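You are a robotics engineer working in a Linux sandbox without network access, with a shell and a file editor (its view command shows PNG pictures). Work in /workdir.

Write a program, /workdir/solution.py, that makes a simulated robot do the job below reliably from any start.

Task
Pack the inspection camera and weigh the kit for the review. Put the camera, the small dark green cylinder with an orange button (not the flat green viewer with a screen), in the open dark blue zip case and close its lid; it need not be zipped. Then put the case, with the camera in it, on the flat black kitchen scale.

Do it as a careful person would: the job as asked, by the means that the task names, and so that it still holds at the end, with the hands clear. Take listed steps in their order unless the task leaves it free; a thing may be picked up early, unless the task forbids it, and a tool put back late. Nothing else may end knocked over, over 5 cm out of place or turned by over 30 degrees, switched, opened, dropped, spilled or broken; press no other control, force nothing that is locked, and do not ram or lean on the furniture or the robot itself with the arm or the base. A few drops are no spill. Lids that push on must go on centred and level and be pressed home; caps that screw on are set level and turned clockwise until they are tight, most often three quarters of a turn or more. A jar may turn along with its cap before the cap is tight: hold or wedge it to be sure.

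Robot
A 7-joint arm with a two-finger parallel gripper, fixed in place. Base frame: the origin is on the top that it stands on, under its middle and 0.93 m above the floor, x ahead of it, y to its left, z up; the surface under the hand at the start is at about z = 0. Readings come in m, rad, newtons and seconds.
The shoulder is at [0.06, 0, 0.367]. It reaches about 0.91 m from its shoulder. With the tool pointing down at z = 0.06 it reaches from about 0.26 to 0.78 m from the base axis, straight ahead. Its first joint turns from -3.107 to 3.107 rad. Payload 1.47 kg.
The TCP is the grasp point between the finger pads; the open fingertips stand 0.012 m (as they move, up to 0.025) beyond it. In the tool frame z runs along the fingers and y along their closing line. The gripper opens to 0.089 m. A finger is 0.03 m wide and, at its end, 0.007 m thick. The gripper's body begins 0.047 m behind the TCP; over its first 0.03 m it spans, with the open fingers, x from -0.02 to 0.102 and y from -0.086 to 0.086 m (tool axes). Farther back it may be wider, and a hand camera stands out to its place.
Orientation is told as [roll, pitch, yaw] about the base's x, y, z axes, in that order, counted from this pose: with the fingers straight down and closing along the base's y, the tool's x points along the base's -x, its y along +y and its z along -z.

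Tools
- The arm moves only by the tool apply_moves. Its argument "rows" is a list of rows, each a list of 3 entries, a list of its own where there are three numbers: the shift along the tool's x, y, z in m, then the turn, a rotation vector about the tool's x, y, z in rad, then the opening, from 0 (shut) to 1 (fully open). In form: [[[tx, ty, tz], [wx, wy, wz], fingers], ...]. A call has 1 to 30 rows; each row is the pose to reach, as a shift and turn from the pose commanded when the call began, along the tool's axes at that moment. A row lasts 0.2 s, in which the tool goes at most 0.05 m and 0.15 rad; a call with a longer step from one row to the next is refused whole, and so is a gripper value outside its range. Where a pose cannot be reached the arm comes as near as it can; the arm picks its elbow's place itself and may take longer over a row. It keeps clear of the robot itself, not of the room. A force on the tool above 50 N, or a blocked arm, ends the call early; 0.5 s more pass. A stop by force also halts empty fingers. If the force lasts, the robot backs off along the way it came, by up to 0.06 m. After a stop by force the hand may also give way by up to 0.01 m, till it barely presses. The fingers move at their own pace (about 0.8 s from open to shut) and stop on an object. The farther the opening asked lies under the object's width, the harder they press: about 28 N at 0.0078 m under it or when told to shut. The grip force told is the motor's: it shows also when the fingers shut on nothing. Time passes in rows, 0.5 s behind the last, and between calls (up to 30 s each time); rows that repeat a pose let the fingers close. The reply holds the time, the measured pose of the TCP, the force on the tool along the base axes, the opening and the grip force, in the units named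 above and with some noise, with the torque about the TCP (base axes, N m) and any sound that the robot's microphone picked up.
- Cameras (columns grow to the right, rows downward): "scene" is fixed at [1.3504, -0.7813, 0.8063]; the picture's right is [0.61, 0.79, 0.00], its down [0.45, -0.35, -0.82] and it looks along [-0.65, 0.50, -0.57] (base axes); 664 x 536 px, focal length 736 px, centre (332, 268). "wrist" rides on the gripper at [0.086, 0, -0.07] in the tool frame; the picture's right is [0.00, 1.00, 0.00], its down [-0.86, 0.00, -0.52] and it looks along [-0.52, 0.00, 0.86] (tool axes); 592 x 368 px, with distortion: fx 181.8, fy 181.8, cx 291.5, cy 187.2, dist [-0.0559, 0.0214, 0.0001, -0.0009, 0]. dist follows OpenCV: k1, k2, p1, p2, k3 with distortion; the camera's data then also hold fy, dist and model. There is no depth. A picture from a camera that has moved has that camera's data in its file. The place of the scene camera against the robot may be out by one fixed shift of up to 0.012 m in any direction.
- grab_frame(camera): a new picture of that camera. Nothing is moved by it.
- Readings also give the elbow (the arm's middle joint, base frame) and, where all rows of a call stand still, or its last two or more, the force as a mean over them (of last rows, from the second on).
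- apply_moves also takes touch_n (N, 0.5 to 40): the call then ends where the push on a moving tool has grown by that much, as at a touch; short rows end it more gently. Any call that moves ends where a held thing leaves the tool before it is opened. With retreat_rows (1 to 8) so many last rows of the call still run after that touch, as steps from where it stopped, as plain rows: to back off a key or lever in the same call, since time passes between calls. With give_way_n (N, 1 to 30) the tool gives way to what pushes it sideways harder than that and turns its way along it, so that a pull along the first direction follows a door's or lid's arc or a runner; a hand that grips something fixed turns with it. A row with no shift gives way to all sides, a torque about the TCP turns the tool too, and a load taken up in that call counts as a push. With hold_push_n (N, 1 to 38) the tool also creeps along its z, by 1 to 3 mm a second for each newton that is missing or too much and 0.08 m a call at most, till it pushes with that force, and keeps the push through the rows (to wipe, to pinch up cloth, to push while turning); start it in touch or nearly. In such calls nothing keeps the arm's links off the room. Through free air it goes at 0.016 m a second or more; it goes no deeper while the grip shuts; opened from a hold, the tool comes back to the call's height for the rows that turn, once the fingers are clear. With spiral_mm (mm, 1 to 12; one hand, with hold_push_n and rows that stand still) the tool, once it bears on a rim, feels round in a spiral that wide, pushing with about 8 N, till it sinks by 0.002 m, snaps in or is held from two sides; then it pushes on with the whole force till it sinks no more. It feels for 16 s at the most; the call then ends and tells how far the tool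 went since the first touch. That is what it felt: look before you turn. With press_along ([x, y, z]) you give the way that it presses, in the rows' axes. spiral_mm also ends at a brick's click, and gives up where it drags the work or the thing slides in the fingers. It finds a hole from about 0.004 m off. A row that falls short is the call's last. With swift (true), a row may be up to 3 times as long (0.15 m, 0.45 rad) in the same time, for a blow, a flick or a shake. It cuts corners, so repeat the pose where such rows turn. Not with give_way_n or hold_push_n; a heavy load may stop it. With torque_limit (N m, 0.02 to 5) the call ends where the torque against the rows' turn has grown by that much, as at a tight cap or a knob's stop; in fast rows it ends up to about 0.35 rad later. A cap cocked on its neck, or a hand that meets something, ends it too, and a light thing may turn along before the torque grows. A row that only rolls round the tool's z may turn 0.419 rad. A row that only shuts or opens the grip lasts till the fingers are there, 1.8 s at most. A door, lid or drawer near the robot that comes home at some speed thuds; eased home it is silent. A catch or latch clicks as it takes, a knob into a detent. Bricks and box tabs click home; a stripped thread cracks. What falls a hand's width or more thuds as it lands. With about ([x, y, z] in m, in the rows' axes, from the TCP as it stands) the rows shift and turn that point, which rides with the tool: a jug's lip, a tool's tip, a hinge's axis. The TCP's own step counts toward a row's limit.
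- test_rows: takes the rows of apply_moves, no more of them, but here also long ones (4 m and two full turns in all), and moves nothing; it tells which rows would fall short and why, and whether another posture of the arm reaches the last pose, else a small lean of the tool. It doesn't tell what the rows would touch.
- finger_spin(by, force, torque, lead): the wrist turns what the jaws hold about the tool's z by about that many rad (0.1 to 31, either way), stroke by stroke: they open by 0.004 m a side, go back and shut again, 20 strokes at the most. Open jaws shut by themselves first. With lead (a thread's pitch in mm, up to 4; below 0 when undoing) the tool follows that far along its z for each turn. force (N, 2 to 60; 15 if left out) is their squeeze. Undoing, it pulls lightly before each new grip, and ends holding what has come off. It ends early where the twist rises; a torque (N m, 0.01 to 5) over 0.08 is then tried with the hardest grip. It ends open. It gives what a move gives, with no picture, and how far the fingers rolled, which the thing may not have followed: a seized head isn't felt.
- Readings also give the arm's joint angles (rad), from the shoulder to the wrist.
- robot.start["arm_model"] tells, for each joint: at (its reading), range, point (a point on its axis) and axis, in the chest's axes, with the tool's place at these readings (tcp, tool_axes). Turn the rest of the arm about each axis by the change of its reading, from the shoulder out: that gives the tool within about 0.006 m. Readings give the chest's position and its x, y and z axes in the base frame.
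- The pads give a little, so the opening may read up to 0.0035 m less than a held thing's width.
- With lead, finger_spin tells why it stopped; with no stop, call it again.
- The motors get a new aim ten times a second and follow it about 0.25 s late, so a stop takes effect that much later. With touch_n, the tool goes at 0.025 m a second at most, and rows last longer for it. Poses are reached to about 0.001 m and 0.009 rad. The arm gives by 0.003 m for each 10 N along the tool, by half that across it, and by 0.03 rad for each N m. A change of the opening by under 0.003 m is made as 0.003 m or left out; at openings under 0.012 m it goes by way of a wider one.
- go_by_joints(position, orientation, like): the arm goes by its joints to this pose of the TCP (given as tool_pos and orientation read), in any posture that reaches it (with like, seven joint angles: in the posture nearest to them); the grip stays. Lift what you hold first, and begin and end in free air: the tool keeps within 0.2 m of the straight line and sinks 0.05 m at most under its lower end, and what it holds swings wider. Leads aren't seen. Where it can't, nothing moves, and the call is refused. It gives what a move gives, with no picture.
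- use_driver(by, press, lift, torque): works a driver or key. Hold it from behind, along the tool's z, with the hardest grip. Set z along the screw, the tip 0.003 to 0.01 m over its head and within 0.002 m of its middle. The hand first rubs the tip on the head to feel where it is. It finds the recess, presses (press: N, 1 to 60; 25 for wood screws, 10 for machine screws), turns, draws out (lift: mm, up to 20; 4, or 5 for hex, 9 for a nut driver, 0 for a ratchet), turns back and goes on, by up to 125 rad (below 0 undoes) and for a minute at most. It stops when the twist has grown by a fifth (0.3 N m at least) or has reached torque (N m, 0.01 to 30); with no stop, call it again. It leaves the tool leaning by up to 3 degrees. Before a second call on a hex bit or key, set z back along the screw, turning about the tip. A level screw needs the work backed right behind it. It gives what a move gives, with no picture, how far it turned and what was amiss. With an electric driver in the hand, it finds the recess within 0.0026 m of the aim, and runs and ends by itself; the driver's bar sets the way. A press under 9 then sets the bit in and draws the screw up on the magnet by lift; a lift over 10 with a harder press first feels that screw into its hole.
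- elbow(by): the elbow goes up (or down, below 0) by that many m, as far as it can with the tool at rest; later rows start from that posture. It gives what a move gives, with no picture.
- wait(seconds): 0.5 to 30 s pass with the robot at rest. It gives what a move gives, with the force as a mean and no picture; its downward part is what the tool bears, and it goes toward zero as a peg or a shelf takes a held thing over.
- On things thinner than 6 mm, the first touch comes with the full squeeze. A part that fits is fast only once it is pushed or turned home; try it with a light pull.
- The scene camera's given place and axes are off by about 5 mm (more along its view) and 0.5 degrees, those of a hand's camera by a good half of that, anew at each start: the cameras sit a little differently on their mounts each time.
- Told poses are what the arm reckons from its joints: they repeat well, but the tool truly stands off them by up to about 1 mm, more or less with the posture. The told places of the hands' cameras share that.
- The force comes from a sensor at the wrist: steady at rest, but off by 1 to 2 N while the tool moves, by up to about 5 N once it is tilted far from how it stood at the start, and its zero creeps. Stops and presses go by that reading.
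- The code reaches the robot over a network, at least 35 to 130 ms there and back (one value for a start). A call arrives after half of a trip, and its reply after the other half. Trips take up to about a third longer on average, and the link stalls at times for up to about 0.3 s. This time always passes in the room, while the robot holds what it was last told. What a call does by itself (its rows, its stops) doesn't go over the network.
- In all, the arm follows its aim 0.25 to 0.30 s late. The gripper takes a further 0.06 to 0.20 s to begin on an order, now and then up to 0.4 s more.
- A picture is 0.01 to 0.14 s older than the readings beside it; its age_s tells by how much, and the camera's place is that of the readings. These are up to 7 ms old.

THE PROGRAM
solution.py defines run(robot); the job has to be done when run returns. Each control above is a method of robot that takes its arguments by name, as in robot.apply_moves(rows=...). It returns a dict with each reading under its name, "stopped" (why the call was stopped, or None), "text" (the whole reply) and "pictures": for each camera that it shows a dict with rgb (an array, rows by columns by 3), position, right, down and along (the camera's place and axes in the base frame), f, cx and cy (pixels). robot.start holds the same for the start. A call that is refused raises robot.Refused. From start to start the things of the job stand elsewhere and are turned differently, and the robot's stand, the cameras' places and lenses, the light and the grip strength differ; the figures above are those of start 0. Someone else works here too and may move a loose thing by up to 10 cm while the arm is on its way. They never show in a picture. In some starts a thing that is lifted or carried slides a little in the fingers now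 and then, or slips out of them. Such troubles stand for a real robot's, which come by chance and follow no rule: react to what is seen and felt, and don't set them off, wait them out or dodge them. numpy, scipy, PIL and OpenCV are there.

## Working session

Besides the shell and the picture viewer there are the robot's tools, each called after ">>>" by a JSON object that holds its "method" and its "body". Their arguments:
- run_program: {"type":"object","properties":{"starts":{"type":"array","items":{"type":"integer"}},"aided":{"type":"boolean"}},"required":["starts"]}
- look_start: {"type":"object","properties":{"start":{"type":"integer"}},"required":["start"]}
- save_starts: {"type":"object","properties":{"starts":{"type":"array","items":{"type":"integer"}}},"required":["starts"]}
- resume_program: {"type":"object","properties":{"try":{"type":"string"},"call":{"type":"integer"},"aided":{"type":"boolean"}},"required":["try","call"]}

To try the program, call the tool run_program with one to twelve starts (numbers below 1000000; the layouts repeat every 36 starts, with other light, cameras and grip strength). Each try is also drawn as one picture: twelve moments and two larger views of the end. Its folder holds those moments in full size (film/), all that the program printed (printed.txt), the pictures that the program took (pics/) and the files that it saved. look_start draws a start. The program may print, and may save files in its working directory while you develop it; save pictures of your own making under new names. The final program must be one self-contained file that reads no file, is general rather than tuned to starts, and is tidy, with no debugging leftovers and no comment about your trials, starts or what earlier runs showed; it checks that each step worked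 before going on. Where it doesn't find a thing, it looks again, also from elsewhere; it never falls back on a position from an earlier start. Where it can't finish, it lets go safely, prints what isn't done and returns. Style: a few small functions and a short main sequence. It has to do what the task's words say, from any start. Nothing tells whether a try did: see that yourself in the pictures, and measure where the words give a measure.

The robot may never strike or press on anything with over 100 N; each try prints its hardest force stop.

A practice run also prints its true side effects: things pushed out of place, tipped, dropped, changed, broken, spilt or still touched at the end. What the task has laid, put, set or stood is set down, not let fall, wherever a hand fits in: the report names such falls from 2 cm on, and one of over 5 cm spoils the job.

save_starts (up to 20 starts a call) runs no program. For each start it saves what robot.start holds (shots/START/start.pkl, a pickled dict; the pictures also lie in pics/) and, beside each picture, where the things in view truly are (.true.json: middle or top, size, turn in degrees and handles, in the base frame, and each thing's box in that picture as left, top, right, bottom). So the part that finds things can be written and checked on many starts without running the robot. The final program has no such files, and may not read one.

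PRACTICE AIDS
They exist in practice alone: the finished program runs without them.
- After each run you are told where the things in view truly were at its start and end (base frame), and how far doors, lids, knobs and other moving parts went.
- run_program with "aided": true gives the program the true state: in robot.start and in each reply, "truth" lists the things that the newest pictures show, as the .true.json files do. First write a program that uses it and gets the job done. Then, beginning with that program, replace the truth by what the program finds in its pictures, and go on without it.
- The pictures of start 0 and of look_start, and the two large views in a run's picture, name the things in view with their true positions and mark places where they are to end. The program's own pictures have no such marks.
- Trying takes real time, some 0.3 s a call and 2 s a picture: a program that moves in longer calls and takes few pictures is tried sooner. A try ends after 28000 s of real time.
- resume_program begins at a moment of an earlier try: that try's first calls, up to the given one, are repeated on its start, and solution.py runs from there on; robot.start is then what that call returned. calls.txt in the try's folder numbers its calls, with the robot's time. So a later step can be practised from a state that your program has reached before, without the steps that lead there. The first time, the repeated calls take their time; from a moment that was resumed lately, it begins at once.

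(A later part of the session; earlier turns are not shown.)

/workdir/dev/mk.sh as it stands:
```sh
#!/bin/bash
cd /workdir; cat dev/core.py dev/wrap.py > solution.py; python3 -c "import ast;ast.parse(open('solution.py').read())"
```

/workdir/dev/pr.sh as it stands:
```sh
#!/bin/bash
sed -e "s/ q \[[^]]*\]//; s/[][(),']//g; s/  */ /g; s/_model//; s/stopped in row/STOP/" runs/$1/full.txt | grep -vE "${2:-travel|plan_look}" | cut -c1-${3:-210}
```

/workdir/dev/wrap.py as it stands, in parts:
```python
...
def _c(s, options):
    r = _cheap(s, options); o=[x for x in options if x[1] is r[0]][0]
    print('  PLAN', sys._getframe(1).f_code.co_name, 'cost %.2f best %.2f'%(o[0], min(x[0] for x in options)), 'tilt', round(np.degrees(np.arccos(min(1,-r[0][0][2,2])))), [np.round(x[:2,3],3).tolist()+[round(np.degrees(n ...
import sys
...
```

```bash
cd /workdir; sed -n 420,900p dev/core.py
```

```text
# What the things look like: each model gives the contrasts along its outline and how well its colours match

def slab(half, corner, profile, count=48):
    """A rounded box as level rings, one for each (height, inset). Returns rings(grow)."""
    arc = np.linspace(0, 2 * np.pi, 401) + 0.001
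    normal = np.stack([np.cos(arc), np.sin(arc)], 1)
    rim = np.sign(normal) * (np.array(half) - corner) + corner * normal
    length = np.r_[0, np.cumsum(np.linalg.norm(np.diff(rim, axis=0), axis=1))]
    at = (np.arange(count) + 0.5) / count * length[-1]
    rim, normal = (np.stack([np.interp(at, length, column) for column in curve.T], 1) for curve in (rim, normal))
    middle = np.mean([height for height, _ in profile])
    rings = np.array([np.c_[rim - inset * normal, np.full(count, height)] for height, inset in profile])
    outward = np.array([np.c_[normal, np.full(count, 0.5 * np.sign(height - middle))] for height, _ in profile])
    return lambda grow: rings + grow * outward


TRAY_RINGS = slab(CASE_HALF, CASE_CORNER, [(0, 0.004), (0.005, 0), (SHELL, 0)])
LID_RINGS = slab(CASE_HALF, CASE_CORNER, [(0, 0), (0.015, 0), (0.02, 0.004)])
SHUT_RINGS = slab(CASE_HALF + (0.0007, 0), CASE_CORNER, [(0, 0.004), (0.005, 0), (0.035, 0), (CASE_TOP, 0.004)])
SCALE_RINGS = slab(SCALE_HALF, 0.02, [(0.002, 0), (SCALE_TOP, 0)])
SLEEVE_RINGS = slab((0.023, CAMERA_RADIUS), 0.004, [(0.015, 0)], 24)
BODY_RINGS = slab((0.034, CAMERA_RADIUS), 0.006, [(0.015, 0)], 32)


def open_case_model(views, frames, places, blur):
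    angles, which = np.unique(places[:, 3], return_inverse=True)
    lids = frames @ np.array([lid_frame(angle) for angle in angles])[which]
    edges = []
    for view, (own, other, rings) in itertools.product(views, ((frames, lids, TRAY_RINGS), (lids, frames, LID_RINGS))):
        inside = view.in_line(other, own, rings(blur)) | (rings(0)[1, :, 0] < -0.036)
        edges.append(np.where(inside, np.nan, view.edge("not navy", own, rings, blur)))
    return edges, np.mean([share(views, "navy", half, patch(0.028, 0.055, z=0.01)) for half in (frames, lids)], axis=0)


def shut_case_model(views, frames, places, blur):
    edges = [view.edge("not navy", frames @ shift(-0.0007), SHUT_RINGS, blur) for view in views]
    return edges, share(views, "navy", frames, patch(0.032, 0.06, z=CASE_TOP))


def scale_model(views, frames, places, blur):
    plate = share(views, "black", frames, patch(0.065, 0.06, 0, 0.02, SCALE_TOP, 7))
    display = share(views, "display", frames, patch(0.022, 0.008, *SCALE_DISPLAY))
    return [view.edge("warm", frames, SCALE_RINGS, blur) for view in views], plate * (0.65 + 0.35 * display)


def sleeve_model(views, frames, places, blur):
    """The camera's green middle part, which shows against the dark tray too."""
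    green = share(views, "green", frames, patch(0.017, 0.008, z=0.02))
    beyond = [share(views, "green", frames, patch(0.005, 0.005, x, y, 0.015, 3))
              for x, y in ((0.036, 0), (-0.036, 0), (0, 0.025), (0, -0.025))]
    edges = [view.edge("not green", frames, SLEEVE_RINGS, min(blur, 0.005)) for view in views]
    return edges, ramp(green, 0, 0.5) * ramp(np.max(beyond, axis=0), 0.9, 0.2)


def camera_model(views, frames, places, blur):
    edges, colour = sleeve_model(views, frames, places, blur)
    return edges + [view.edge("warm", frames, BODY_RINGS, min(blur, 0.005)) for view in views], colour


Kind = namedtuple("Kind", "name model cue grid turn symmetric")
CAMERA = Kind("camera", camera_model, "green", 0.005, 40, True)
SLEEVE = Kind("camera", sleeve_model, "green", 0.005, 40, True)
OPEN_CASE = Kind("case", open_case_model, "navy", 0.01, 15, False)
SHUT_CASE = Kind("case", shut_case_model, "navy", 0.01, 15, True)
SCALE = Kind("scale", scale_model, "black", 0.012, 12, False)


class Fit:
    """A thing's place (x, y, yaw and, for the open case, the lid's angle) on a surface at height z."""

    def __init__(self, views, kind, guess, z, reach, lid_free=True):
        units = np.array([1, 1, kind.turn, kind.turn * lid_free])[:len(guess)]
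        self.kind, self.z, self.views = kind, z, views
        self.place = climb(lambda places, blur: rate(views, kind, places, z, blur)[0], guess, units, reach)
        self.contrast, self.colour, self.seen = (r[0] for r in rate(views, kind, self.place[None], z, 0.004))
        self.score = self.contrast * self.colour

    @property
    def frame(self):
        return frames_of(self.place[None], self.z)[0]

    @property
    def sure(self):
        return self.contrast > 0.68 and self.colour > 0.55 and self.seen > 0.4


def rate(views, kind, places, z, blur):
    """For each place: the outline's mean contrast, the match in colour and how many outlines are in sight."""
    edges, colour = kind.model(views, frames_of(places, z), places, blur)
    edges = np.hstack(edges)
    seen = np.isfinite(edges).sum(axis=1)
    return (np.nansum(edges, axis=1) + 0.3 * 6) / (seen + 6), colour, seen * len(views) / edges.shape[1]


def search(views, kind, near=(0, 0), radius=0.88, z=0.0, lids=((),)):
    """The best sure fit of a kind of thing within a circle, or None."""
    def in_batches(rating, rows):
        return np.concatenate([rating(part) for part in np.array_split(rows, len(rows) // 2000 + 1)])

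    span = np.arange(-radius, radius, kind.grid)
    spots = np.stack(np.meshgrid(span + near[0], span + near[1], 0), axis=-1).reshape(-1, 3)
    spots = spots[(np.hypot(*(spots[:, :2] - near[:2]).T) < radius) & (spots[:, 0] > 0.1)]
    spots = spots[in_batches(lambda part: share(views, kind.cue, frames_of(part, z), patch(0.01, 0.01, z=0.02, count=4)), spots) > 0.35]
    if not len(spots):
        return None
    yaws = np.arange(0, 180 if kind.symmetric else 360, 12) * DEG
    places = np.array([(x, y, yaw, *lid) for x, y, _ in spots for yaw in yaws for lid in lids])
    scores = in_batches(lambda part: np.prod(rate(views, kind, part, z, kind.grid)[:2], axis=0), places)
    fits = []
    for _ in range(8):
        guess = places[np.argmax(scores)]
        off = places - guess
        scores[(np.hypot(off[:, 0], off[:, 1]) < 0.025) & (np.cos(off[:, 2]) > 0.85)] = -1
        fits.append(Fit(views, kind, guess, z, kind.grid, lid_free=len(views) > 1))
    return best_of(fit for fit in fits if fit.sure)


def best_of(fits):
    return max(filter(None, fits), key=lambda fit: fit.score, default=None)


# Plans: each weighs ways of holding the hand and takes the best that the arm can reach

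def plan_look(arm, spot):
    """A pose that shows a spot from above and from another side than the present one."""
    here, options = arm.pose, []
    for yaw, pitch in itertools.product(range(0, 360, 30), (0, 15, 30)):
        pose = shift(*spot[:2], 0.02) @ aim(yaw * DEG, pitch * DEG) @ shift(-0.04, 0, -0.22)
        baseline = np.linalg.norm((apply(pose, (0.086, 0, -0.07)) - apply(here, (0.086, 0, -0.07)))[:2])
        cost = 3 * apart(here, pose) + pitch / 60 + 200 * overhang([pose], FULL_OPEN) + 30 * max(0, 0.1 - baseline)
        options.append((cost, [pose]))
    return arm.cheapest(options)[0][0]


def plan_pick(arm, camera, case, pitch):
    """A low grip round the camera's middle, clear of the lid."""
    options, lid = [], case.frame @ lid_frame(case.place[3])
    for yaw, lean in itertools.product((0, 180), (0, 10, 20)):
        pose = camera.frame @ shift(z=CAMERA_RADIUS) @ aim(yaw * DEG, lean * DEG) @ shift(z=-0.0145 - lean * 0.0002)
        poses = [pose @ shift(z=-0.08), pose]
        gap = min(gap_to_lid(lid, p, 0.048) for p in poses)
        cost = abs(lean - pitch) + pose[:2, 2] @ pose[:2, 3] + 200 * overhang(poses, 0.048)
        options.append((cost + 3000 * max(0, 0.008 - gap), poses, lean))
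    return arm.cheapest(options)


def plan_drop(arm, case, pitch=None):
    """Lays the camera along the tray, clear of the lid; it stays level if the pitch is that of the pick."""
    options, lid = [], case.frame @ lid_frame(case.place[3])
    for yaw, lean, roll, along in itertools.product((90, -90), (0, 10, 20), (0, -10, 10), (0, -0.012, 0.012)):
        pose = (case.frame @ shift(0.003, along, TRAY_FLOOR + CAMERA_RADIUS)
                @ aim(yaw * DEG, lean * DEG, roll * DEG) @ shift(z=-0.016))
        poses = [pose @ shift(z=-0.08), pose]
        gap = min(gap_to_lid(lid, p, 0.04) for p in poses)
        cost = (lean / 10 if pitch is None else abs(lean - pitch) / 2) + abs(roll) / 4 + abs(along) * 100
        options.append((cost + 200 * overhang(poses, 0.04) + 500 * max(0, 0.008 - gap), poses, lean))
    return arm.cheapest(options)


def on_lid(case, angle, lean, along, opening):
    """The pose in which the hindmost fingertip just touches the outside of the lid at this angle."""
    lid, pose = case @ lid_frame(angle), case @ lean
    tip = np.array([0, -np.sign(lean[0, 1]) * opening / 2, tip_length(opening)])
    spot = [np.interp(angle / DEG, [0, 60, 115], [0.008, 0.018, 0.026]), along, SHELL]
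    pose[:3, 3] = apply(lid, spot) - pose[:3, :3] @ tip
    for _ in range(8):
        pose[:3, 3] += lid[:3, 2] * max(0, -gap_to_lid(lid, pose, opening))
    return pose


def plan_push(arm, case):
    """Comes down behind the lid and follows its arc until it is shut."""
    options, frame = [], case.frame
    near = -np.sign(frame[:2, 1] @ frame[:2, 3])
    for opening, forward, sideways, spin, along in itertools.product(
            (0, FULL_OPEN), (0, 6, 12), (0, 15, 30, 45), (90, 270), (0, 0.03)):
        lean = turn(Y, forward * DEG) @ turn(X, -near * sideways * DEG) @ aim(spin * DEG)
        arc = [on_lid(frame, angle, lean, near * along, opening) for angle in np.linspace(case.place[3], 0, 9)]
        behind = shift(*(0.012 * (frame @ lid_frame(case.place[3]))[:3, 2])) @ arc[0]
        poses = [shift(z=0.045) @ behind, behind, *arc]
        centres, radii = hand_balls(arc[-1], opening)
        low = min(centres[:5, 2] - radii[:5])
        cost = forward / 3 + sideways / 15 + along * 60 + opening * 5 + (overhang(poses, opening) / 0.015) ** 2
        options.append((cost + 30 * max(0, 0.1 - low) + 300 * max(0, 0.05 - low), poses, opening))
    return arm.cheapest(options)


def spots_on_scale(scale):
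    """Frames for the case, with costs: near the middle, within the plate, off the button, the display and any lead."""
    places = np.array(list(itertools.product(np.arange(-3, 4) * 0.007, np.arange(-2, 4) * 0.007, np.arange(0, 360, 15) * DEG)))
    local = frames_of(places, SCALE_TOP)
    back = np.linalg.inv(local)
    plate = patch(0.072, 0.087, z=SCALE_TOP, count=80)
    plate = plate[(np.abs(plate[:, 0]) > 0.033) | (np.abs(plate[:, 1]) < 0.05)]  # without the display and the maker's name
    white = np.nan_to_num([view.sample("white line", scale.frame[None], plate)[0] for view in scale.views]).mean(axis=0)
    lead = (outside_case(apply_each(back, plate[white > 0.2])) < 0.005) @ white[white > 0.2]
    button = outside_case(apply_each(back, SCALE_BUTTON))[:, 0]
    display = np.mean(outside_case(apply_each(back, patch(0.026, 0.012, *SCALE_DISPLAY))) < 0, axis=1)
    beyond = np.max(np.abs(apply_each(local, TRAY_RINGS(0))[..., :2]) - SCALE_HALF, axis=(1, 2))
    costs = ((places[:, 0] ** 2 + places[:, 1] ** 2) / 0.02 ** 2 + 4 * display + 0.2 * np.maximum(0, lead - 5)
             + 2000 * np.maximum(0, 0.022 - button) + 250 * np.maximum(0, beyond - 0.003))
    best = [k for yaw in np.unique(places[:, 2]) for k in sorted(np.flatnonzero(places[:, 2] == yaw), key=costs.item)[:4]]
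    return [(costs[k], scale.frame @ local[k]) for k in best]


def plan_grip(arm, case, scale):
    """A grip across the shut case, right down beside the tray, and a spot on the scale that it can reach."""
    options, spots = [], spots_on_scale(scale)
    for yaw, pitch, along in itertools.product((90, -90), (0, 10, 20, 30, 40), (0, -0.015, 0.015)):
        grip = shift(0, along, 0.002 + 0.015 * np.sin(pitch * DEG)) @ aim(yaw * DEG, pitch * DEG) @ shift(z=-0.014)
        poses = [case.frame @ grip @ shift(z=-0.064), case.frame @ grip]
        if not arm.reaches(poses):
            continue
        cost = (pitch / 15) ** 2 + abs(along) * 200 + 200 * overhang(poses, FULL_OPEN)
        for extra, goal in spots:
            spin = abs(difference(case.frame, goal)[1][2])
            options.append((cost + extra + 0.5 * spin, poses + [shift(z=CARRY_HEIGHT) @ goal @ grip, goal @ grip], goal))
    return arm.cheapest(options)


def ground(case, scale, frames):
    """For each frame of the case: the shares of the table under it that hold clutter, anything but wood, and the scale."""
    footprint = patch(*(CASE_HALF + 0.01), count=20)
    own, plate = (apply_each(np.linalg.inv(fit.frame) @ frames, footprint) for fit in (case, scale))
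    on_scale = np.all(np.abs(plate[..., :2]) < SCALE_HALF + 0.008, axis=-1)
    table = (outside_case(own) > 0.015) & ~on_scale
    clutter, wood = ([view.sample(cue, frames, footprint) for view in scale.views] for cue in ("clutter", "wood"))
    clutter, wood = np.nan_to_num(clutter, nan=1).min(axis=0), np.nan_to_num(wood).max(axis=0)
    return np.mean([clutter * table, (1 - wood) * table, on_scale], axis=2)


def plan_carry(arm, case, scale, goal, grip):
    """Short legs over the barest part of the table. For each: the pose aloft, and that set down if there is room."""
    way, spin = difference(case.frame, goal)
    parts = np.linspace(0, 1, int(apart(case.frame, goal) / 0.06) + 2)
    options = []
    for bow in np.arange(-2, 5) * 0.02:
        points = (case.place[:2] + np.outer(parts, way[:2])) * (1 - bow * np.sin(np.pi * parts))[:, None]
        frames = frames_of(np.c_[points, case.place[2] + parts * spin[2]], 0)
        clutter, covered, plate = ground(case, scale, frames)
        rests = [frame @ grip if taken < 0.012 else None for frame, taken in zip(frames, clutter + plate)]
        rests[0], rests[-1] = case.frame @ grip, goal @ grip
        cost = np.mean(20 * clutter + covered) + abs(bow - 0.04)
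        options.append((cost, list(shift(z=CARRY_HEIGHT) @ frames @ grip), rests))
    return arm.cheapest(options)


def plan_press(arm, case):
    """The shut fingers over the middle of the lid, and on it."""
    options = []
    for yaw, pitch in itertools.product(range(0, 360, 30), (0, 15, 30)):
        pose = case.frame @ shift(z=CASE_TOP + 0.015 * np.sin(pitch * DEG)) @ aim(yaw * DEG, pitch * DEG) @ shift(z=-tip_length(0))
        options.append((pitch / 15 + 5 * apart(arm.pose, pose) + 200 * overhang([pose], 0), [shift(z=0.02) @ pose, pose]))
    return arm.cheapest(options)[0]


# The job

class Job:
    def __init__(self, robot):
        self.robot, self.arm, self.mount = robot, Arm(robot), None
        self.fits = {}  # the newest fit of each thing, by its name
        self.spots = dict(zip(("camera", "scale", "case"), FIRST_LOOKS))  # where to look for them first
        self.in_hand = None  # the name of the thing that was last taken up
        self.packed = self.pushed = self.shut = self.weighed = False

    def snap(self):
        picture = self.robot.grab_frame(camera="wrist")["pictures"]["wrist"]
        return picture, self.arm.pose, self.arm.now["opening"], self.arm.held

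    def look(self):
        return [View(*self.snap(), self.mount)]

    def look_at(self, spots):
        self.arm.jaws(FULL_OPEN)
        shots = []
        for spot in spots:
            self.arm.travel(plan_look(self.arm, spot))
            shots.append(self.snap())
        if self.mount is None:
            self.mount = mount_error([View(*shot) for shot in shots])
        return [View(*shot, self.mount) for shot in shots]

    def note(self, fit):
        """Keeps a fit; a thing that looks the same from both ends keeps the heading that it had."""
        old = self.fits.get(fit.kind.name)
        if old and fit.kind.symmetric:
            fit.place[2] += np.pi * np.round((old.place[2] - fit.place[2]) / np.pi)
        self.fits[fit.kind.name], self.spots[fit.kind.name] = fit, fit.place[:2]
        return fit

    def find_case(self, views, scale, *circle):
        """The case: open or, once the lid has been pushed, shut, on the table or on the scale."""
        if not self.pushed:
            return search(views, OPEN_CASE, *circle, lids=[(LID_OPEN,)])
        shut = best_of([search(views, SHUT_CASE, *circle), search(views, SHUT_CASE, scale.place, 0.08, SCALE_TOP)])
        if shut and shut.z > 0:
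            return shut
        opened = search(views, OPEN_CASE, *circle, lids=[(LID_OPEN,), (LID_OPEN / 2,)])
        ajar = opened and opened.place[3] > 15 * DEG and opened.contrast > 0.85
        return opened if ajar else shut

    def in_tray(self, views, case):
        """Whether the camera lies down in the open tray, clear of its rim."""
        fit = search(views, SLEEVE, case.place, 0.07, case.z + TRAY_FLOOR)
        return bool(fit) and outside_case(apply(np.linalg.inv(case.frame) @ fit.frame, [0.02 * X, -0.02 * X])).max() < -0.008

    def on_scale(self, case, scale):
        offset = (np.linalg.inv(scale.frame) @ case.frame)[:2, 3]
        return case.z > 0 and np.all(np.abs(offset) < 0.045)

    def survey(self):
        """Finds the things anew, further afield if need be, and sees how far the job has got."""
        names = ("scale", "case", "case") if self.packed else ("camera", "scale", "case", "case")
        views = []
        for spots in ([self.spots[name] for name in names], MORE_LOOKS):
            views += self.look_at(spots)
            scale = search(views, SCALE)
            case = scale and self.find_case(views, scale)
            if not case:
                continue
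            scale, case = self.note(scale), self.note(case)
            self.shut = case.kind is SHUT_CASE
            self.weighed = self.shut and self.on_scale(case, scale)
            if self.shut:
                return
            self.packed = self.in_tray(views, case)
            self.pushed = self.pushed and self.packed
            camera = None if self.packed else search(views, CAMERA)
            if self.packed or (camera and self.note(camera)):
                return
        raise Trouble("the camera, the case or the scale is not to be seen")

    def still_there(self, name, views, within=0.015):
        """Checks a thing's place in new pictures. If it is not there, searches round about."""
        old = self.fits[name]
        fit = Fit(views, old.kind, old.place, old.z, 0.008, lid_free=False)
        if fit.contrast > 0.55 and fit.seen > 0.12 and apart(old.frame, fit.frame) < within:
            if fit.sure:
                self.note(fit)
            return True
        fit = search(views, old.kind, old.place, 0.14, old.z, [tuple(old.place[3:])])
        if not fit:
            raise Trouble(f"the {name} is no longer where it was")
        self.note(fit)
        return False

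    def approach(self, name, plan):
        """Goes to the first pose of a plan, until the thing is seen to have stayed put. Returns the plan."""
        for _ in range(3):
            before = self.fits[name].frame
            poses, *rest = plan()
            self.arm.travel(poses[0])
            if self.still_there(name, self.look()):
                return [self.fits[name].frame @ np.linalg.inv(before) @ pose for pose in poses], *rest
        raise Trouble(f"the {name} keeps moving")

    def pick_camera(self):
        arm = self.arm
        _, pitch = plan_drop(arm, self.fits["case"])
        arm.jaws(0.048)
        (hover, grasp), pitch = self.approach("camera", lambda: plan_pick(arm, self.fits["camera"], self.fits["case"], pitch))
        arm.move(hover, grasp @ shift(z=-0.035))
        if not self.still_there("camera", self.look(), within=0.009):
            raise Trouble("the camera has moved")
        if arm.move(grasp, step=0.005, touch=4) and apart(arm.pose, grasp) > 0.005:
            raise Trouble("something is in the way of the fingers")
        self.in_hand = "camera"
        arm.take(self.fits["camera"].frame @ shift(z=CAMERA_RADIUS), (0.048, 0.015, 0.015), 2 * CAMERA_RADIUS)
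        arm.move(hover, step=0.02)
        return pitch

    def pack(self):
        arm, pitch = self.arm, self.pick_camera()
        (hover, drop), _ = self.approach("case", lambda: plan_drop(arm, self.fits["case"], pitch))
        arm.move(hover)
        if not arm.lower(drop):
            raise Trouble("the camera did not go into the tray")
        arm.let_go()
        views = self.look()
        self.packed = self.still_there("case", views) and self.in_tray(views, self.fits["case"])
        if not self.packed:
            raise Trouble("the camera is not to be seen in the tray")

    def close_lid(self):
        arm = self.arm
        poses, opening = self.approach("case", lambda: plan_push(arm, self.fits["case"]))
        arm.jaws(opening)
        self.pushed = True
        blocked = arm.move(*poses[:-1], step=0.006, touch=8)
        home = not blocked and arm.move(poses[-1], shift(z=-0.01) @ poses[-1], step=0.0015, touch=4)
        height = arm.pose[2, 3] - poses[-1][2, 3]
        arm.move(shift(z=0.05) @ arm.pose)
        if not home or height > 0.005:
            raise Trouble("the lid did not come home")

    def check_case(self):
        """Looks at the scale and the shut case from above."""
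        views = self.look_at([self.spots["case"], self.spots["scale"]])
        scale = search(views, SCALE, self.spots["scale"], 0.15)
        case = scale and self.find_case(views, scale, self.spots["case"], 0.15)
        if not case or case.kind is not SHUT_CASE:
            raise Trouble("the shut case or the scale is not to be seen")
        self.shut, self.weighed = True, self.on_scale(self.note(case), self.note(scale))

    def grip_case(self, hover, grasp):
        arm = self.arm
        for side in (0, 0.003, -0.003):
            arm.move(hover @ shift(y=side, z=0.015))
            if not arm.move(grasp @ shift(y=side), step=0.004, touch=4) or arm.pose[2, 3] < grasp[2, 3] + 0.004:
                self.in_hand = "case"
                return arm.take(self.fits["case"].frame @ shift(z=CASE_TOP / 2), (0.044, 0.075, 0.021), 2 * CASE_HALF[0])
        raise Trouble("the fingers do not go round the case")

    def weigh(self):
        """Carries the case leg by leg, watching it: if only the lid were left in the fingers, the tray would swing open."""
        arm, scale = self.arm, self.fits["scale"]
        (hover, grasp, *_), goal = self.approach("case", lambda: plan_grip(arm, self.fits["case"], scale))
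        case = self.fits["case"]
        legs, rests = plan_carry(arm, case, scale, goal, np.linalg.inv(case.frame) @ grasp)
        self.grip_case(hover, grasp)
        first, = self.look()
        for leg, rest in zip(legs, rests):
            arm.move(leg, step=0.03)
            view, = self.look()
            if np.nansum(view.sample("wood", scale.frame[None], patch(0.058, 0.073, z=SCALE_TOP, count=9))) > 8:
                raise Trouble("the scale has moved")
            if rest is not None:
                arm.trail = [rest, leg]
            if sag(first, view, case.frame) > 0.005:
                raise Trouble("the case is sliding in the fingers")
        if not arm.lower(rests[-1]):
            raise Trouble("the scale is not under the case")
        arm.let_go()
        self.spots["case"] = goal[:2, 3]

    def press_lid(self):
        """A light press sees the lid home; its height shows that the shut case stands on the scale."""
        arm, (hover, on) = self.arm, plan_press(self.arm, self.fits["case"])
        arm.jaws(0)
        arm.travel(hover)
        home = arm.lower(on) and abs(arm.pose[2, 3] - on[2, 3]) < 0.006
        arm.move(raised(hover, 0.16))
        if not home:
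            raise Trouble("the lid is not at the height of a shut case on the scale")

    def work(self):
        self.survey()
        if not self.packed:
            self.pack()
        if not self.shut:
            self.close_lid()
            self.check_case()
        if not self.weighed:
            self.weigh()
            self.check_case()
        if not self.weighed:
            raise Trouble("the case does not stand on the scale")
        self.press_lid()

    def recover(self):
        self.arm.back_off()
        if self.in_hand:
            self.spots[self.in_hand], self.in_hand = self.arm.pose[:2, 3], None


def run(robot):
    job = Job(robot)
    for _ in range(12):
        try:
            job.work()
            print("The camera is in the shut case, and the case is on the scale.")
            return
        except (Trouble, robot.Refused) as trouble:
            print(f"Trouble: {trouble}.")
            job.recover()
    steps = {"the camera is not in the case": job.packed, "the lid is not shut": job.shut, "the case is not on the scale": False}
    print("Not done:", "; ".join(words for words, done in steps.items() if not done))
```

```bash
cd /workdir; python3 - <<'E'
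s=open('dev/wrap.py').read()
s=s.replace("[np.round(x[:2,3],3).tolist()+[round(np.degrees(np.arctan2(x[1,0],x[0,0])))] if np.ndim(x) else x for x in r[1:]]","[np.round(x[:2,3],3).tolist()+[round(np.degrees(np.arctan2(x[1,0],x[0,0])))] if isinstance(x,np.ndarray) else ''.join('0' if y is None else '1' for y in x) if isinstance(x,list) else x for x in r[1:]]")
open('dev/wrap.py','w').write(s)
E
bash dev/mk.sh; bash dev/pr.sh 014_start82 "travel|plan_look|let_go|jaws" 190 | head -90
```

```text
 PIC 0 survey/look_at camera 0.395 0.058 0.013 -37.0 p case 0.705 -0.064 0.01 -137.0 se lid 0.758 -0.014 0.052 115.5 scale 0.662 -0.441 0.009 -134.0
 PIC 1 survey/look_at camera 0.395 0.058 0.013 -37.0 p case 0.705 -0.064 0.01 -137.0 se lid 0.758 -0.014 0.052 115.5 scale 0.662 -0.441 0.009 -134.0
 PIC 2 survey/look_at camera 0.395 0.058 0.013 -37.0 p case 0.705 -0.064 0.01 -137.0 se lid 0.758 -0.014 0.052 115.5 scale 0.662 -0.441 0.009 -134.0
 PIC 3 survey/look_at camera 0.395 0.058 0.013 -37.0 p case 0.705 -0.064 0.01 -137.0 se lid 0.758 -0.014 0.052 115.5 scale 0.662 -0.441 0.009 -134.0
 SEARCH scale scale 0.6598 -0.4397 225.4 z0.0 c=0.92 col=0.96 seen=1.62 | next 2.0s
 SEARCH open_case open_case 0.7028 -0.0648 222.9 114.9 z0.0 c=0.98 col=0.99 seen=2.05 | next open_case 0.7466 -0.0647 317.2 120.8 z0.0 c=0.53 col=0.97 seen=1.98 6.2s
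 NOTE scale 0.6598 -0.4397 225.4 z0.0 c=0.92 col=0.96 seen=1.62
 NOTE open_case 0.7028 -0.0648 222.9 114.9 z0.0 c=0.98 col=0.99 seen=2.05
 SEARCH sleeve None | next 0.0s
 SEARCH camera camera 0.3898 0.0616 143.1 z0.0 c=0.86 col=1.00 seen=1.07 | next camera 0.3414 -0.0458 43.4 z0.0 c=0.82 col=0.86 seen=0.38 1.0s
 NOTE camera 0.3898 0.0616 143.1 z0.0 c=0.86 col=1.00 seen=1.07
 PLAN plan_drop cost 0.00 best 0.00 tilt 0 0
 PLAN plan_pick cost -0.00 best -0.00 tilt 0 0
 PIC 4 pack/pick_camera/approach camera 0.395 0.058 0.013 -37.0 p case 0.705 -0.064 0.01 -137.0 se lid 0.758 -0.014 0.052 115.5 scale 0.662 -0.441 0.009 -134.0
 FIT camera 0.3863 0.0646 142.5 z0.0 c=0.84 col=1.00 seen=1.00
 NOTE camera 0.3863 0.0646 142.5 z0.0 c=0.84 col=1.00 seen=1.00
43.0 pack/pick_camera/move 0.3874 0.0642 0.0627 -0. 0. 2.49 F 0.1 0.3 -0.3 open 0.048 
 PIC 5 pack/pick_camera camera 0.32 0.116 0.013 -34.0 p case 0.705 -0.064 0.01 -137.0 se lid 0.758 -0.014 0.052 115.5 scale 0.662 -0.441 0.009 -134.0
 FIT camera 0.3836 0.0633 216.4 z0.0 c=0.31 col=0.01 seen=0.75
 SEARCH camera camera 0.3153 0.1205 142.2 z0.0 c=0.83 col=1.00 seen=1.00 | next camera 0.3453 -0.0223 134. z0.0 c=0.45 col=0.93 seen=1.00 0.1s
 NOTE camera 0.3153 0.1205 142.2 z0.0 c=0.83 col=1.00 seen=1.00
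Trouble: the camera has moved.
 PIC 6 survey/look_at camera 0.32 0.116 0.013 -34.0 p case 0.705 -0.064 0.01 -137.0 se lid 0.758 -0.014 0.052 115.5 scale 0.662 -0.441 0.009 -134.0
 PIC 7 survey/look_at camera 0.32 0.116 0.013 -34.0 p case 0.705 -0.064 0.01 -137.0 se lid 0.758 -0.014 0.052 115.5 scale 0.662 -0.441 0.009 -134.0
 PIC 8 survey/look_at camera 0.32 0.116 0.013 -34.0 p case 0.705 -0.064 0.01 -137.0 se lid 0.758 -0.014 0.052 115.5 scale 0.662 -0.441 0.009 -134.0
 PIC 9 survey/look_at camera 0.32 0.116 0.013 -34.0 p case 0.705 -0.064 0.01 -137.0 se lid 0.758 -0.014 0.052 115.5 scale 0.662 -0.441 0.009 -134.0
 SEARCH scale scale 0.6614 -0.4403 225.5 z0.0 c=0.92 col=0.97 seen=1.00 | next scale 0.7409 -0.0338 129.3 z0.0 c=0.58 col=0.66 seen=2.15 1.8s
 SEARCH open_case open_case 0.7034 -0.0656 223. 116.2 z0.0 c=0.97 col=0.98 seen=1.43 | next open_case 0.7647 -0.0069 43. 180.1 z0.0 c=0.72 col=0.93 seen=1.43 6.5s
 NOTE scale 0.6614 -0.4403 225.5 z0.0 c=0.92 col=0.97 seen=1.00
 NOTE open_case 0.7034 -0.0656 223. 116.2 z0.0 c=0.97 col=0.98 seen=1.43
 SEARCH sleeve None | next 0.0s
 SEARCH camera camera 0.3128 0.1206 142.9 z0.0 c=0.88 col=1.00 seen=1.00 | next camera 0.3477 -0.0469 61.3 z0.0 c=0.60 col=0.90 seen=2.61 0.7s
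 NOTE camera 0.3128 0.1206 142.9 z0.0 c=0.88 col=1.00 seen=1.00
 PLAN plan_drop cost 0.00 best 0.00 tilt 0 0
 PLAN plan_pick cost -0.00 best -0.00 tilt 0 0
 PIC 10 pack/pick_camera/approach camera 0.32 0.116 0.013 -34.0 p case 0.705 -0.064 0.01 -137.0 se lid 0.758 -0.014 0.052 115.5 scale 0.662 -0.441 0.009 -134.0
 FIT camera 0.3106 0.1236 142.9 z0.0 c=0.85 col=1.00 seen=1.00
 NOTE camera 0.3106 0.1236 142.9 z0.0 c=0.85 col=1.00 seen=1.00
81.3 pack/pick_camera/move 0.3108 0.125 0.0624 -0.01 -0. 2.5 F 0.2 -0.1 0.3 open 0.0477 
 PIC 11 pack/pick_camera camera 0.32 0.116 0.013 -34.0 p case 0.705 -0.064 0.01 -137.0 se lid 0.758 -0.014 0.052 115.5 scale 0.662 -0.441 0.009 -134.0
 FIT camera 0.3078 0.1254 142.4 z0.0 c=0.79 col=1.00 seen=1.00
 NOTE camera 0.3078 0.1254 142.4 z0.0 c=0.79 col=1.00 seen=1.00
83.5 pack/pick_camera/move 0.3106 0.1228 0.027 0. 0. 2.5 F 0.4 0.2 -0.2 open 0.0477 
86.8 pack/pick_camera/move 0.3098 0.1233 0.1079 0. 0. 2.5 F 0.2 -0.3 -0.7 open 0.0261 
 PLAN plan_drop cost 0.00 best 0.00 tilt 0 0
Trouble: the thing slipped out of the fingers.
 PIC 12 survey/look_at camera 0.502 -0.023 0.013 139.0 p case 0.705 -0.064 0.01 -137.0 se lid 0.758 -0.014 0.052 115.5 scale 0.662 -0.441 0.009 -134.0
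 PIC 13 survey/look_at camera 0.502 -0.023 0.013 139.0 p case 0.705 -0.064 0.01 -137.0 se lid 0.758 -0.014 0.052 115.5 scale 0.662 -0.441 0.009 -134.0
 PIC 14 survey/look_at camera 0.502 -0.023 0.013 139.0 p case 0.705 -0.064 0.01 -137.0 se lid 0.758 -0.014 0.052 115.5 scale 0.662 -0.441 0.009 -134.0
 PIC 15 survey/look_at camera 0.502 -0.023 0.013 139.0 p case 0.705 -0.064 0.01 -137.0 se lid 0.758 -0.014 0.052 115.5 scale 0.662 -0.441 0.009 -134.0
 SEARCH scale scale 0.6613 -0.4403 225.6 z0.0 c=0.92 col=0.97 seen=1.00 | next scale 0.7398 -0.0332 130.6 z0.0 c=0.56 col=0.67 seen=2.12 1.8s
 SEARCH open_case open_case 0.7031 -0.0653 222.8 115.9 z0.0 c=0.97 col=0.97 seen=1.41 | next open_case 0.765 -0.0075 42.7 180.9 z0.0 c=0.74 col=0.93 seen=1.41 6.4s
 NOTE scale 0.6613 -0.4403 225.6 z0.0 c=0.92 col=0.97 seen=1.00
 NOTE open_case 0.7031 -0.0653 222.8 115.9 z0.0 c=0.97 col=0.97 seen=1.41
 SEARCH sleeve None | next 0.0s
 SEARCH camera camera 0.4958 -0.0273 47.5 z0.0 c=0.94 col=1.00 seen=2.82 | next camera 0.3456 -0.0247 109.1 z0.0 c=0.61 col=1.00 seen=2.71 0.7s
 NOTE camera 0.4958 -0.0273 227.5 z0.0 c=0.94 col=1.00 seen=2.82
 PLAN plan_drop cost 0.00 best 0.00 tilt 0 0
 PLAN plan_pick cost -0.00 best -0.00 tilt 0 0
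 PIC 16 pack/pick_camera/approach camera 0.502 -0.023 0.013 139.0 p case 0.705 -0.064 0.01 -137.0 se lid 0.758 -0.014 0.052 115.5 scale 0.662 -0.441 0.009 -134.0
 FIT camera 0.4933 -0.0296 228.6 z0.0 c=0.90 col=1.00 seen=1.00
 NOTE camera 0.4933 -0.0296 228.6 z0.0 c=0.90 col=1.00 seen=1.00
132.8 pack/pick_camera/move 0.4939 -0.0293 0.0622 -0. 0.01 -2.3 F 0.2 -0.1 0.2 open 0.048 
 PIC 17 pack/pick_camera camera 0.502 -0.023 0.013 139.0 p case 0.705 -0.064 0.01 -137.0 se lid 0.758 -0.014 0.052 115.5 scale 0.662 -0.441 0.009 -134.0
 FIT camera 0.4925 -0.0303 229.7 z0.0 c=0.84 col=1.00 seen=1.00
 NOTE camera 0.4925 -0.0303 229.7 z0.0 c=0.84 col=1.00 seen=1.00
134.9 pack/pick_camera/move 0.4928 -0.0289 0.027 0. -0. -2.3 F 0.5 -0.4 0.5 open 0.048 
137.8 pack/pick_camera/move 0.4921 -0.0294 0.1077 0. -0. -2.3 F 0.4 0.1 -0.6 open 0.0267 
 PLAN plan_drop cost 0.00 best 0.00 tilt 0 0
 PIC 18 pack/approach camera 0.694 -0.059 0.1 -137.0 p case 0.705 -0.064 0.01 -137.0 se lid 0.758 -0.014 0.052 115.5 scale 0.662 -0.441 0.009 -134.0
 FIT open_case 0.7016 -0.0631 223. 115.9 z0.0 c=0.90 col=0.93 seen=0.38
144.7 _run_code/pack/move 0.6999 -0.067 0.1139 -0. -0. -0.82 F 0.2 -0.2 -0.3 open 0.0267 
149.9 pack/lower/move 0.701 -0.0671 0.0319 0. 0.01 -0.82 F -0.2 0.2 0.9 open 0.0267 STOP 22: TOUCH; the commanded pose now lies on the rows lin 
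 PIC 19 pack camera 0.692 -0.06 0.016 -138.0 p case 0.703 -0.066 0.01 -138.0 se lid 0.757 -0.016 0.052 115.1 scale 0.662 -0.441 0.009 -134.0
 FIT open_case 0.7004 -0.0648 222.3 115.9 z0.0 c=0.91 col=0.86 seen=0.45
 NOTE open_case 0.7004 -0.0648 222.3 115.9 z0.0 c=0.91 col=0.86 seen=0.45
 SEARCH sleeve None | next sleeve 0.7013 -0.0653 131.3 z0.005 c=0.67 col=0.99 seen=1.00 0.1s
Trouble: the camera is not to be seen in the tray.
 PIC 20 survey/look_at camera 0.692 -0.06 0.016 -138.0 p case 0.703 -0.066 0.01 -138.0 se lid 0.757 -0.016 0.052 115.1 scale 0.662 -0.441 0.009 -134.0
 PIC 21 survey/look_at camera 0.692 -0.06 0.016 -138.0 p case 0.703 -0.066 0.01 -138.0 se lid 0.757 -0.016 0.052 115.1 scale 0.662 -0.441 0.009 -134.0
 PIC 22 survey/look_at camera 0.692 -0.06 0.016 -138.0 p case 0.703 -0.066 0.01 -138.0 se lid 0.757 -0.016 0.052 115.1 scale 0.662 -0.441 0.009 -134.0
 PIC 23 survey/look_at camera 0.692 -0.06 0.016 -138.0 p case 0.703 -0.066 0.01 -138.0 se lid 0.757 -0.016 0.052 115.1 scale 0.662 -0.441 0.009 -134.0
 SEARCH scale scale 0.6594 -0.4382 225.4 z0.0 c=0.93 col=0.97 seen=2.77 | next scale 0.7351 -0.0329 313.8 z0.0 c=0.63 col=0.70 seen=2.58 1.9s
 SEARCH open_case open_case 0.7008 -0.0659 221.8 114.3 z0.0 c=0.98 col=0.88 seen=1.95 | next open_case 0.7013 -0.015 136.6 116.1 z0.0 c=0.60 col=0.85 seen=1.82 6.7s
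 NOTE scale 0.6594 -0.4382 225.4 z0.0 c=0.93 col=0.97 seen=2.77
 NOTE open_case 0.7008 -0.0659 221.8 114.3 z0.0 c=0.98 col=0.88 seen=1.95
 SEARCH sleeve sleeve 0.6916 -0.0652 -48.3 z0.005 c=0.77 col=1.00 seen=3.00 | next 0.2s
 PLAN plan_push cost 2.84 best 2.84 tilt 15 0.0888
 PIC 24 close_lid/approach camera 0.692 -0.06 0.016 -138.0 p case 0.703 -0.066 0.01 -138.0 se lid 0.757 -0.016 0.052 115.1 scale 0.662 -0.441 0.009 -134.0
 FIT open_case 0.7018 -0.0659 222.5 114.3 z0.0 c=0.93 col=0.88 seen=0.69
```

```bash
cd /workdir; bash dev/pr.sh 014_start82 "travel|plan_look|let_go|jaws" 190 | sed -n 91,140p | sed -e 's/camera 0.69.*p case/case/' | cut -c1-170
```

```text
 NOTE open_case 0.7018 -0.0659 222.5 114.3 z0.0 c=0.93 col=0.88 seen=0.69
203.4 _run_code/close_lid/move 0.6722 -0.0884 0.0787 0. -0.26 -0.83 F 0.5 0.0 -0.4 open 0.0885 
204.8 _run_code/close_lid/move 0.6639 -0.0958 0.065 0. -0.26 -0.83 F 0.7 0.1 0.4 open 0.0885 
208.1 _run_code/close_lid/move 0.6617 -0.0986 0.0544 0.01 -0.26 -0.83 F 0.9 -0.1 2.1 open 0.0888 STOP 13: TOUCH; the commanded pose now lies on the rows lin heard: thud
209.1 _run_code/close_lid/move 0.6613 -0.0987 0.1041 0. -0.26 -0.83 F 0.5 0.1 -0.5 open 0.0885 
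 PIC 25 check_case/look_at camera 0.688 -0.064 0.016 -138.0 p case 0.699 -0.069 0.01 -138.0 se lid 0.699 -0.069 0.033 0.0 scale 0.662 -0.441 0.009 -134.0
 PIC 26 check_case/look_at camera 0.688 -0.064 0.016 -138.0 p case 0.699 -0.069 0.01 -138.0 se lid 0.699 -0.069 0.033 0.0 scale 0.662 -0.441 0.009 -134.0
 SEARCH scale scale 0.6613 -0.4403 225.8 z0.0 c=0.89 col=0.89 seen=1.23 | next 0.3s
 SEARCH shut_case shut_case 0.6977 -0.0687 41.7 z0.0 c=0.92 col=0.95 seen=1.00 | next shut_case 0.7388 -0.0708 133.7 z0.0 c=0.47 col=0.52 seen=1.00 0.3s
 SEARCH shut_case None | next 0.0s
 SEARCH open_case open_case 0.6968 -0.073 223. 19.1 z0.0 c=0.92 col=0.97 seen=0.54 | next open_case 0.7158 -0.0361 85.9 59.4 z0.0 c=0.57 col=0.64 seen=0.44 4.0s
Trouble: the shut case or the scale is not to be seen.
 PIC 27 survey/look_at camera 0.688 -0.064 0.016 -138.0 p case 0.699 -0.069 0.01 -138.0 se lid 0.699 -0.069 0.033 0.0 scale 0.662 -0.441 0.009 -134.0
 PIC 28 survey/look_at camera 0.688 -0.064 0.016 -138.0 p case 0.699 -0.069 0.01 -138.0 se lid 0.699 -0.069 0.033 0.0 scale 0.662 -0.441 0.009 -134.0
 PIC 29 survey/look_at camera 0.688 -0.064 0.016 -138.0 p case 0.699 -0.069 0.01 -138.0 se lid 0.699 -0.069 0.033 0.0 scale 0.662 -0.441 0.009 -134.0
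 SEARCH scale scale 0.6603 -0.4397 225.3 z0.0 c=0.91 col=0.90 seen=1.83 | next 1.2s
 SEARCH shut_case shut_case 0.6992 -0.0675 41.8 z0.0 c=0.97 col=0.95 seen=2.67 | next 0.5s
 SEARCH shut_case None | next 0.0s
 SEARCH open_case open_case 0.6998 -0.0673 41.6 8.4 z0.0 c=0.96 col=0.94 seen=1.24 | next open_case 0.7339 -0.0527 -9. 39.5 z0.0 c=0.51 col=0.64 seen=1.15 5.6s
 NOTE scale 0.6603 -0.4397 225.3 z0.0 c=0.91 col=0.90 seen=1.83
 NOTE shut_case 0.6992 -0.0675 221.8 z0.0 c=0.97 col=0.95 seen=2.67
 PLAN plan_grip cost 2.90 best 0.62 tilt 20 0.665 -0.445 -180
 PIC 30 weigh/approach camera 0.688 -0.064 0.016 -138.0 p case 0.699 -0.069 0.01 -138.0 se lid 0.699 -0.069 0.033 0.0 scale 0.662 -0.441 0.009 -134.0
 FIT shut_case 0.6985 -0.0685 222.2 z0.0 c=0.92 col=0.95 seen=1.00
 NOTE shut_case 0.6985 -0.0685 222.2 z0.0 c=0.92 col=0.95 seen=1.00
CRASH Traceback most recent call last:
 return a.ndim
 ^^^^^^
AttributeError: list object has no attribute ndim

During handling of the above exception another exception occurred:

Traceback most recent call last:
 File "solution.py" line 943 in run
 try: _runR; printmount np.roundR.job.mount*10001
 ~~~~^^^
 File "solution.py" line 892 in run
 job.work
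 ~~~~~~~~^^
 File "solution.py" line 876 in work
 self.weigh
 ~~~~~~~~~~^^
 File "solution.py" line 841 in weigh
 legs rests = plan_carryarm case scale goal np.linalg.invcase.frame @ grasp
 ~~~~~~~~~~^^^^^^^^^^^^^^^^^^^^^^^^^^^^^^^^^^^^^^^^^^^^^^^^^^^^^^^^^^^
 File "solution.py" line 666 in plan_carry
 return arm.cheapestoptions
 ~~~~~~~~~~~~^^^^^^^^^
 File "solution.py" line 936 in _c
```

>>> {"method": "run_program", "body": {"starts": [82], "aided": true}}

```text
start 82: the program ran to its end; ended at 162 s after 98 calls; force stops 0; side effects: none; picture: runs/015_start82/film.png
truly, at the start (base frame, m): inspection camera middle [0.395, 0.058, 0.013], turned -37.0 degrees; zip case middle [0.705, -0.064, 0.01], turned -137.0 degrees; zip case lid middle [0.758, -0.014, 0.052], turned to 115.5 degrees (shut 0.0, open 178.0); kitchen scale middle [0.662, -0.441, 0.009], turned -134.0 degrees; stick first section middle [0.583, 0.188, 0.01], slid to 0.0 (shut 0.0, open 0.218); telescopic stick middle [0.589, 0.181, 0.01], turned 147.0 degrees; stick tip section middle [0.565, 0.215, 0.01], slid to 0.0 (shut 0.0, open 0.218); camera light button middle [0.395, 0.058, 0.026], slid to -0.0 (shut 0.0, open 0.002); camera power button middle [0.382, 0.068, 0.026], slid to -0.0 (shut 0.0, open 0.002); wrist cord middle [0.625, 0.017, 0.002]; lid pocket cord middle [0.724, 0.017, 0.054]; lid pocket cord middle [0.733, 0.007, 0.054]; case zip middle [0.632, -0.057, 0.018], slid to 0.0 (shut 0.104, open 0.0); lid pocket cord middle [0.742, -0.002, 0.054]; lid pocket cord middle [0.753, -0.014, 0.054]; viewer power button middle [0.335, -0.041, 0.019], slid to -0.0 (shut 0.0, open 0.002)
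truly, at the end (base frame, m): zip case middle [0.665, -0.457, 0.028], turned -180.0 degrees; zip case lid middle [0.665, -0.457, 0.051], turned to 0.0 degrees (shut 0.0, open 178.0); kitchen scale middle [0.662, -0.441, 0.009], turned -134.0 degrees; case zip middle [0.616, -0.402, 0.036], slid to 0.0 (shut 0.104, open 0.0); white charging lead middle [0.565, -0.461, 0.019]; big white plug middle [0.53, -0.495, 0.004], turned -44.0 degrees; recorder power button middle [0.803, -0.532, 0.039], slid to -0.0 (shut 0.0, open 0.002); small white plug middle [0.517, -0.486, 0.004], turned -54.0 degrees; quick start card middle [0.516, -0.474, 0.0], turned -45.0 degrees; camera box dust flap middle [0.845, -0.34, 0.092], turned to 88.8 degrees (shut 0.0, open 140.0); camera box end flap middle [0.843, -0.365, 0.048], turned to 90.0 degrees (shut 0.0, open 160.0); camera box inner flap middle [0.826, -0.327, 0.047], turned to 93.0 degrees (shut 0.0, open 150.0); power bank middle [0.527, -0.272, 0.011], turned 135.0 degrees; audio recorder middle [0.866, -0.555, 0.019], turned -45.0 degrees; charging cradle middle [0.58, -0.177, 0.014], turned -45.0 degrees; user guide leaflet middle [0.802, -0.203, 0.001], its own corners [[0.716, -0.213, 0.0], [0.726, -0.224, 0.001], [0.83, -0.13, 0.001], [0.82, -0.119, 0.0]], 57% lying open
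truly, parts that move: zip case lid turns from 0 (shut) to 178 (open) degrees: 115.5 at the start, -0 to 115.5 on the way, 0 at the end; stick first section slides from 0 (shut) to 218 (open) mm: 0 at the start, 0 to 0 on the way, 0 at the end; stick tip section slides from 0 (shut) to 218 (open) mm: 0 at the start, 0 to 0 on the way, 0 at the end; camera light button slides from 0 (shut) to 2 (open) mm: -0 at the start, -0 to -0 on the way, -0 at the end; camera power button slides from 0 (shut) to 2 (open) mm: -0 at the start, -0 to -0 on the way, -0 at the end; case zip slides from 104 (shut) to 0 (open) mm: 0 at the start, 0 to 0 on the way, 0 at the end; viewer power button slides from 0 (shut) to 2 (open) mm: -0 at the start, -0 to -0 on the way, -0 at the end; viewer still button slides from 0 (shut) to 2 (open) mm: -0 at the start, -0 to -0 on the way, -0 at the end
The camera is in the shut case, and the case is on the scale.
```

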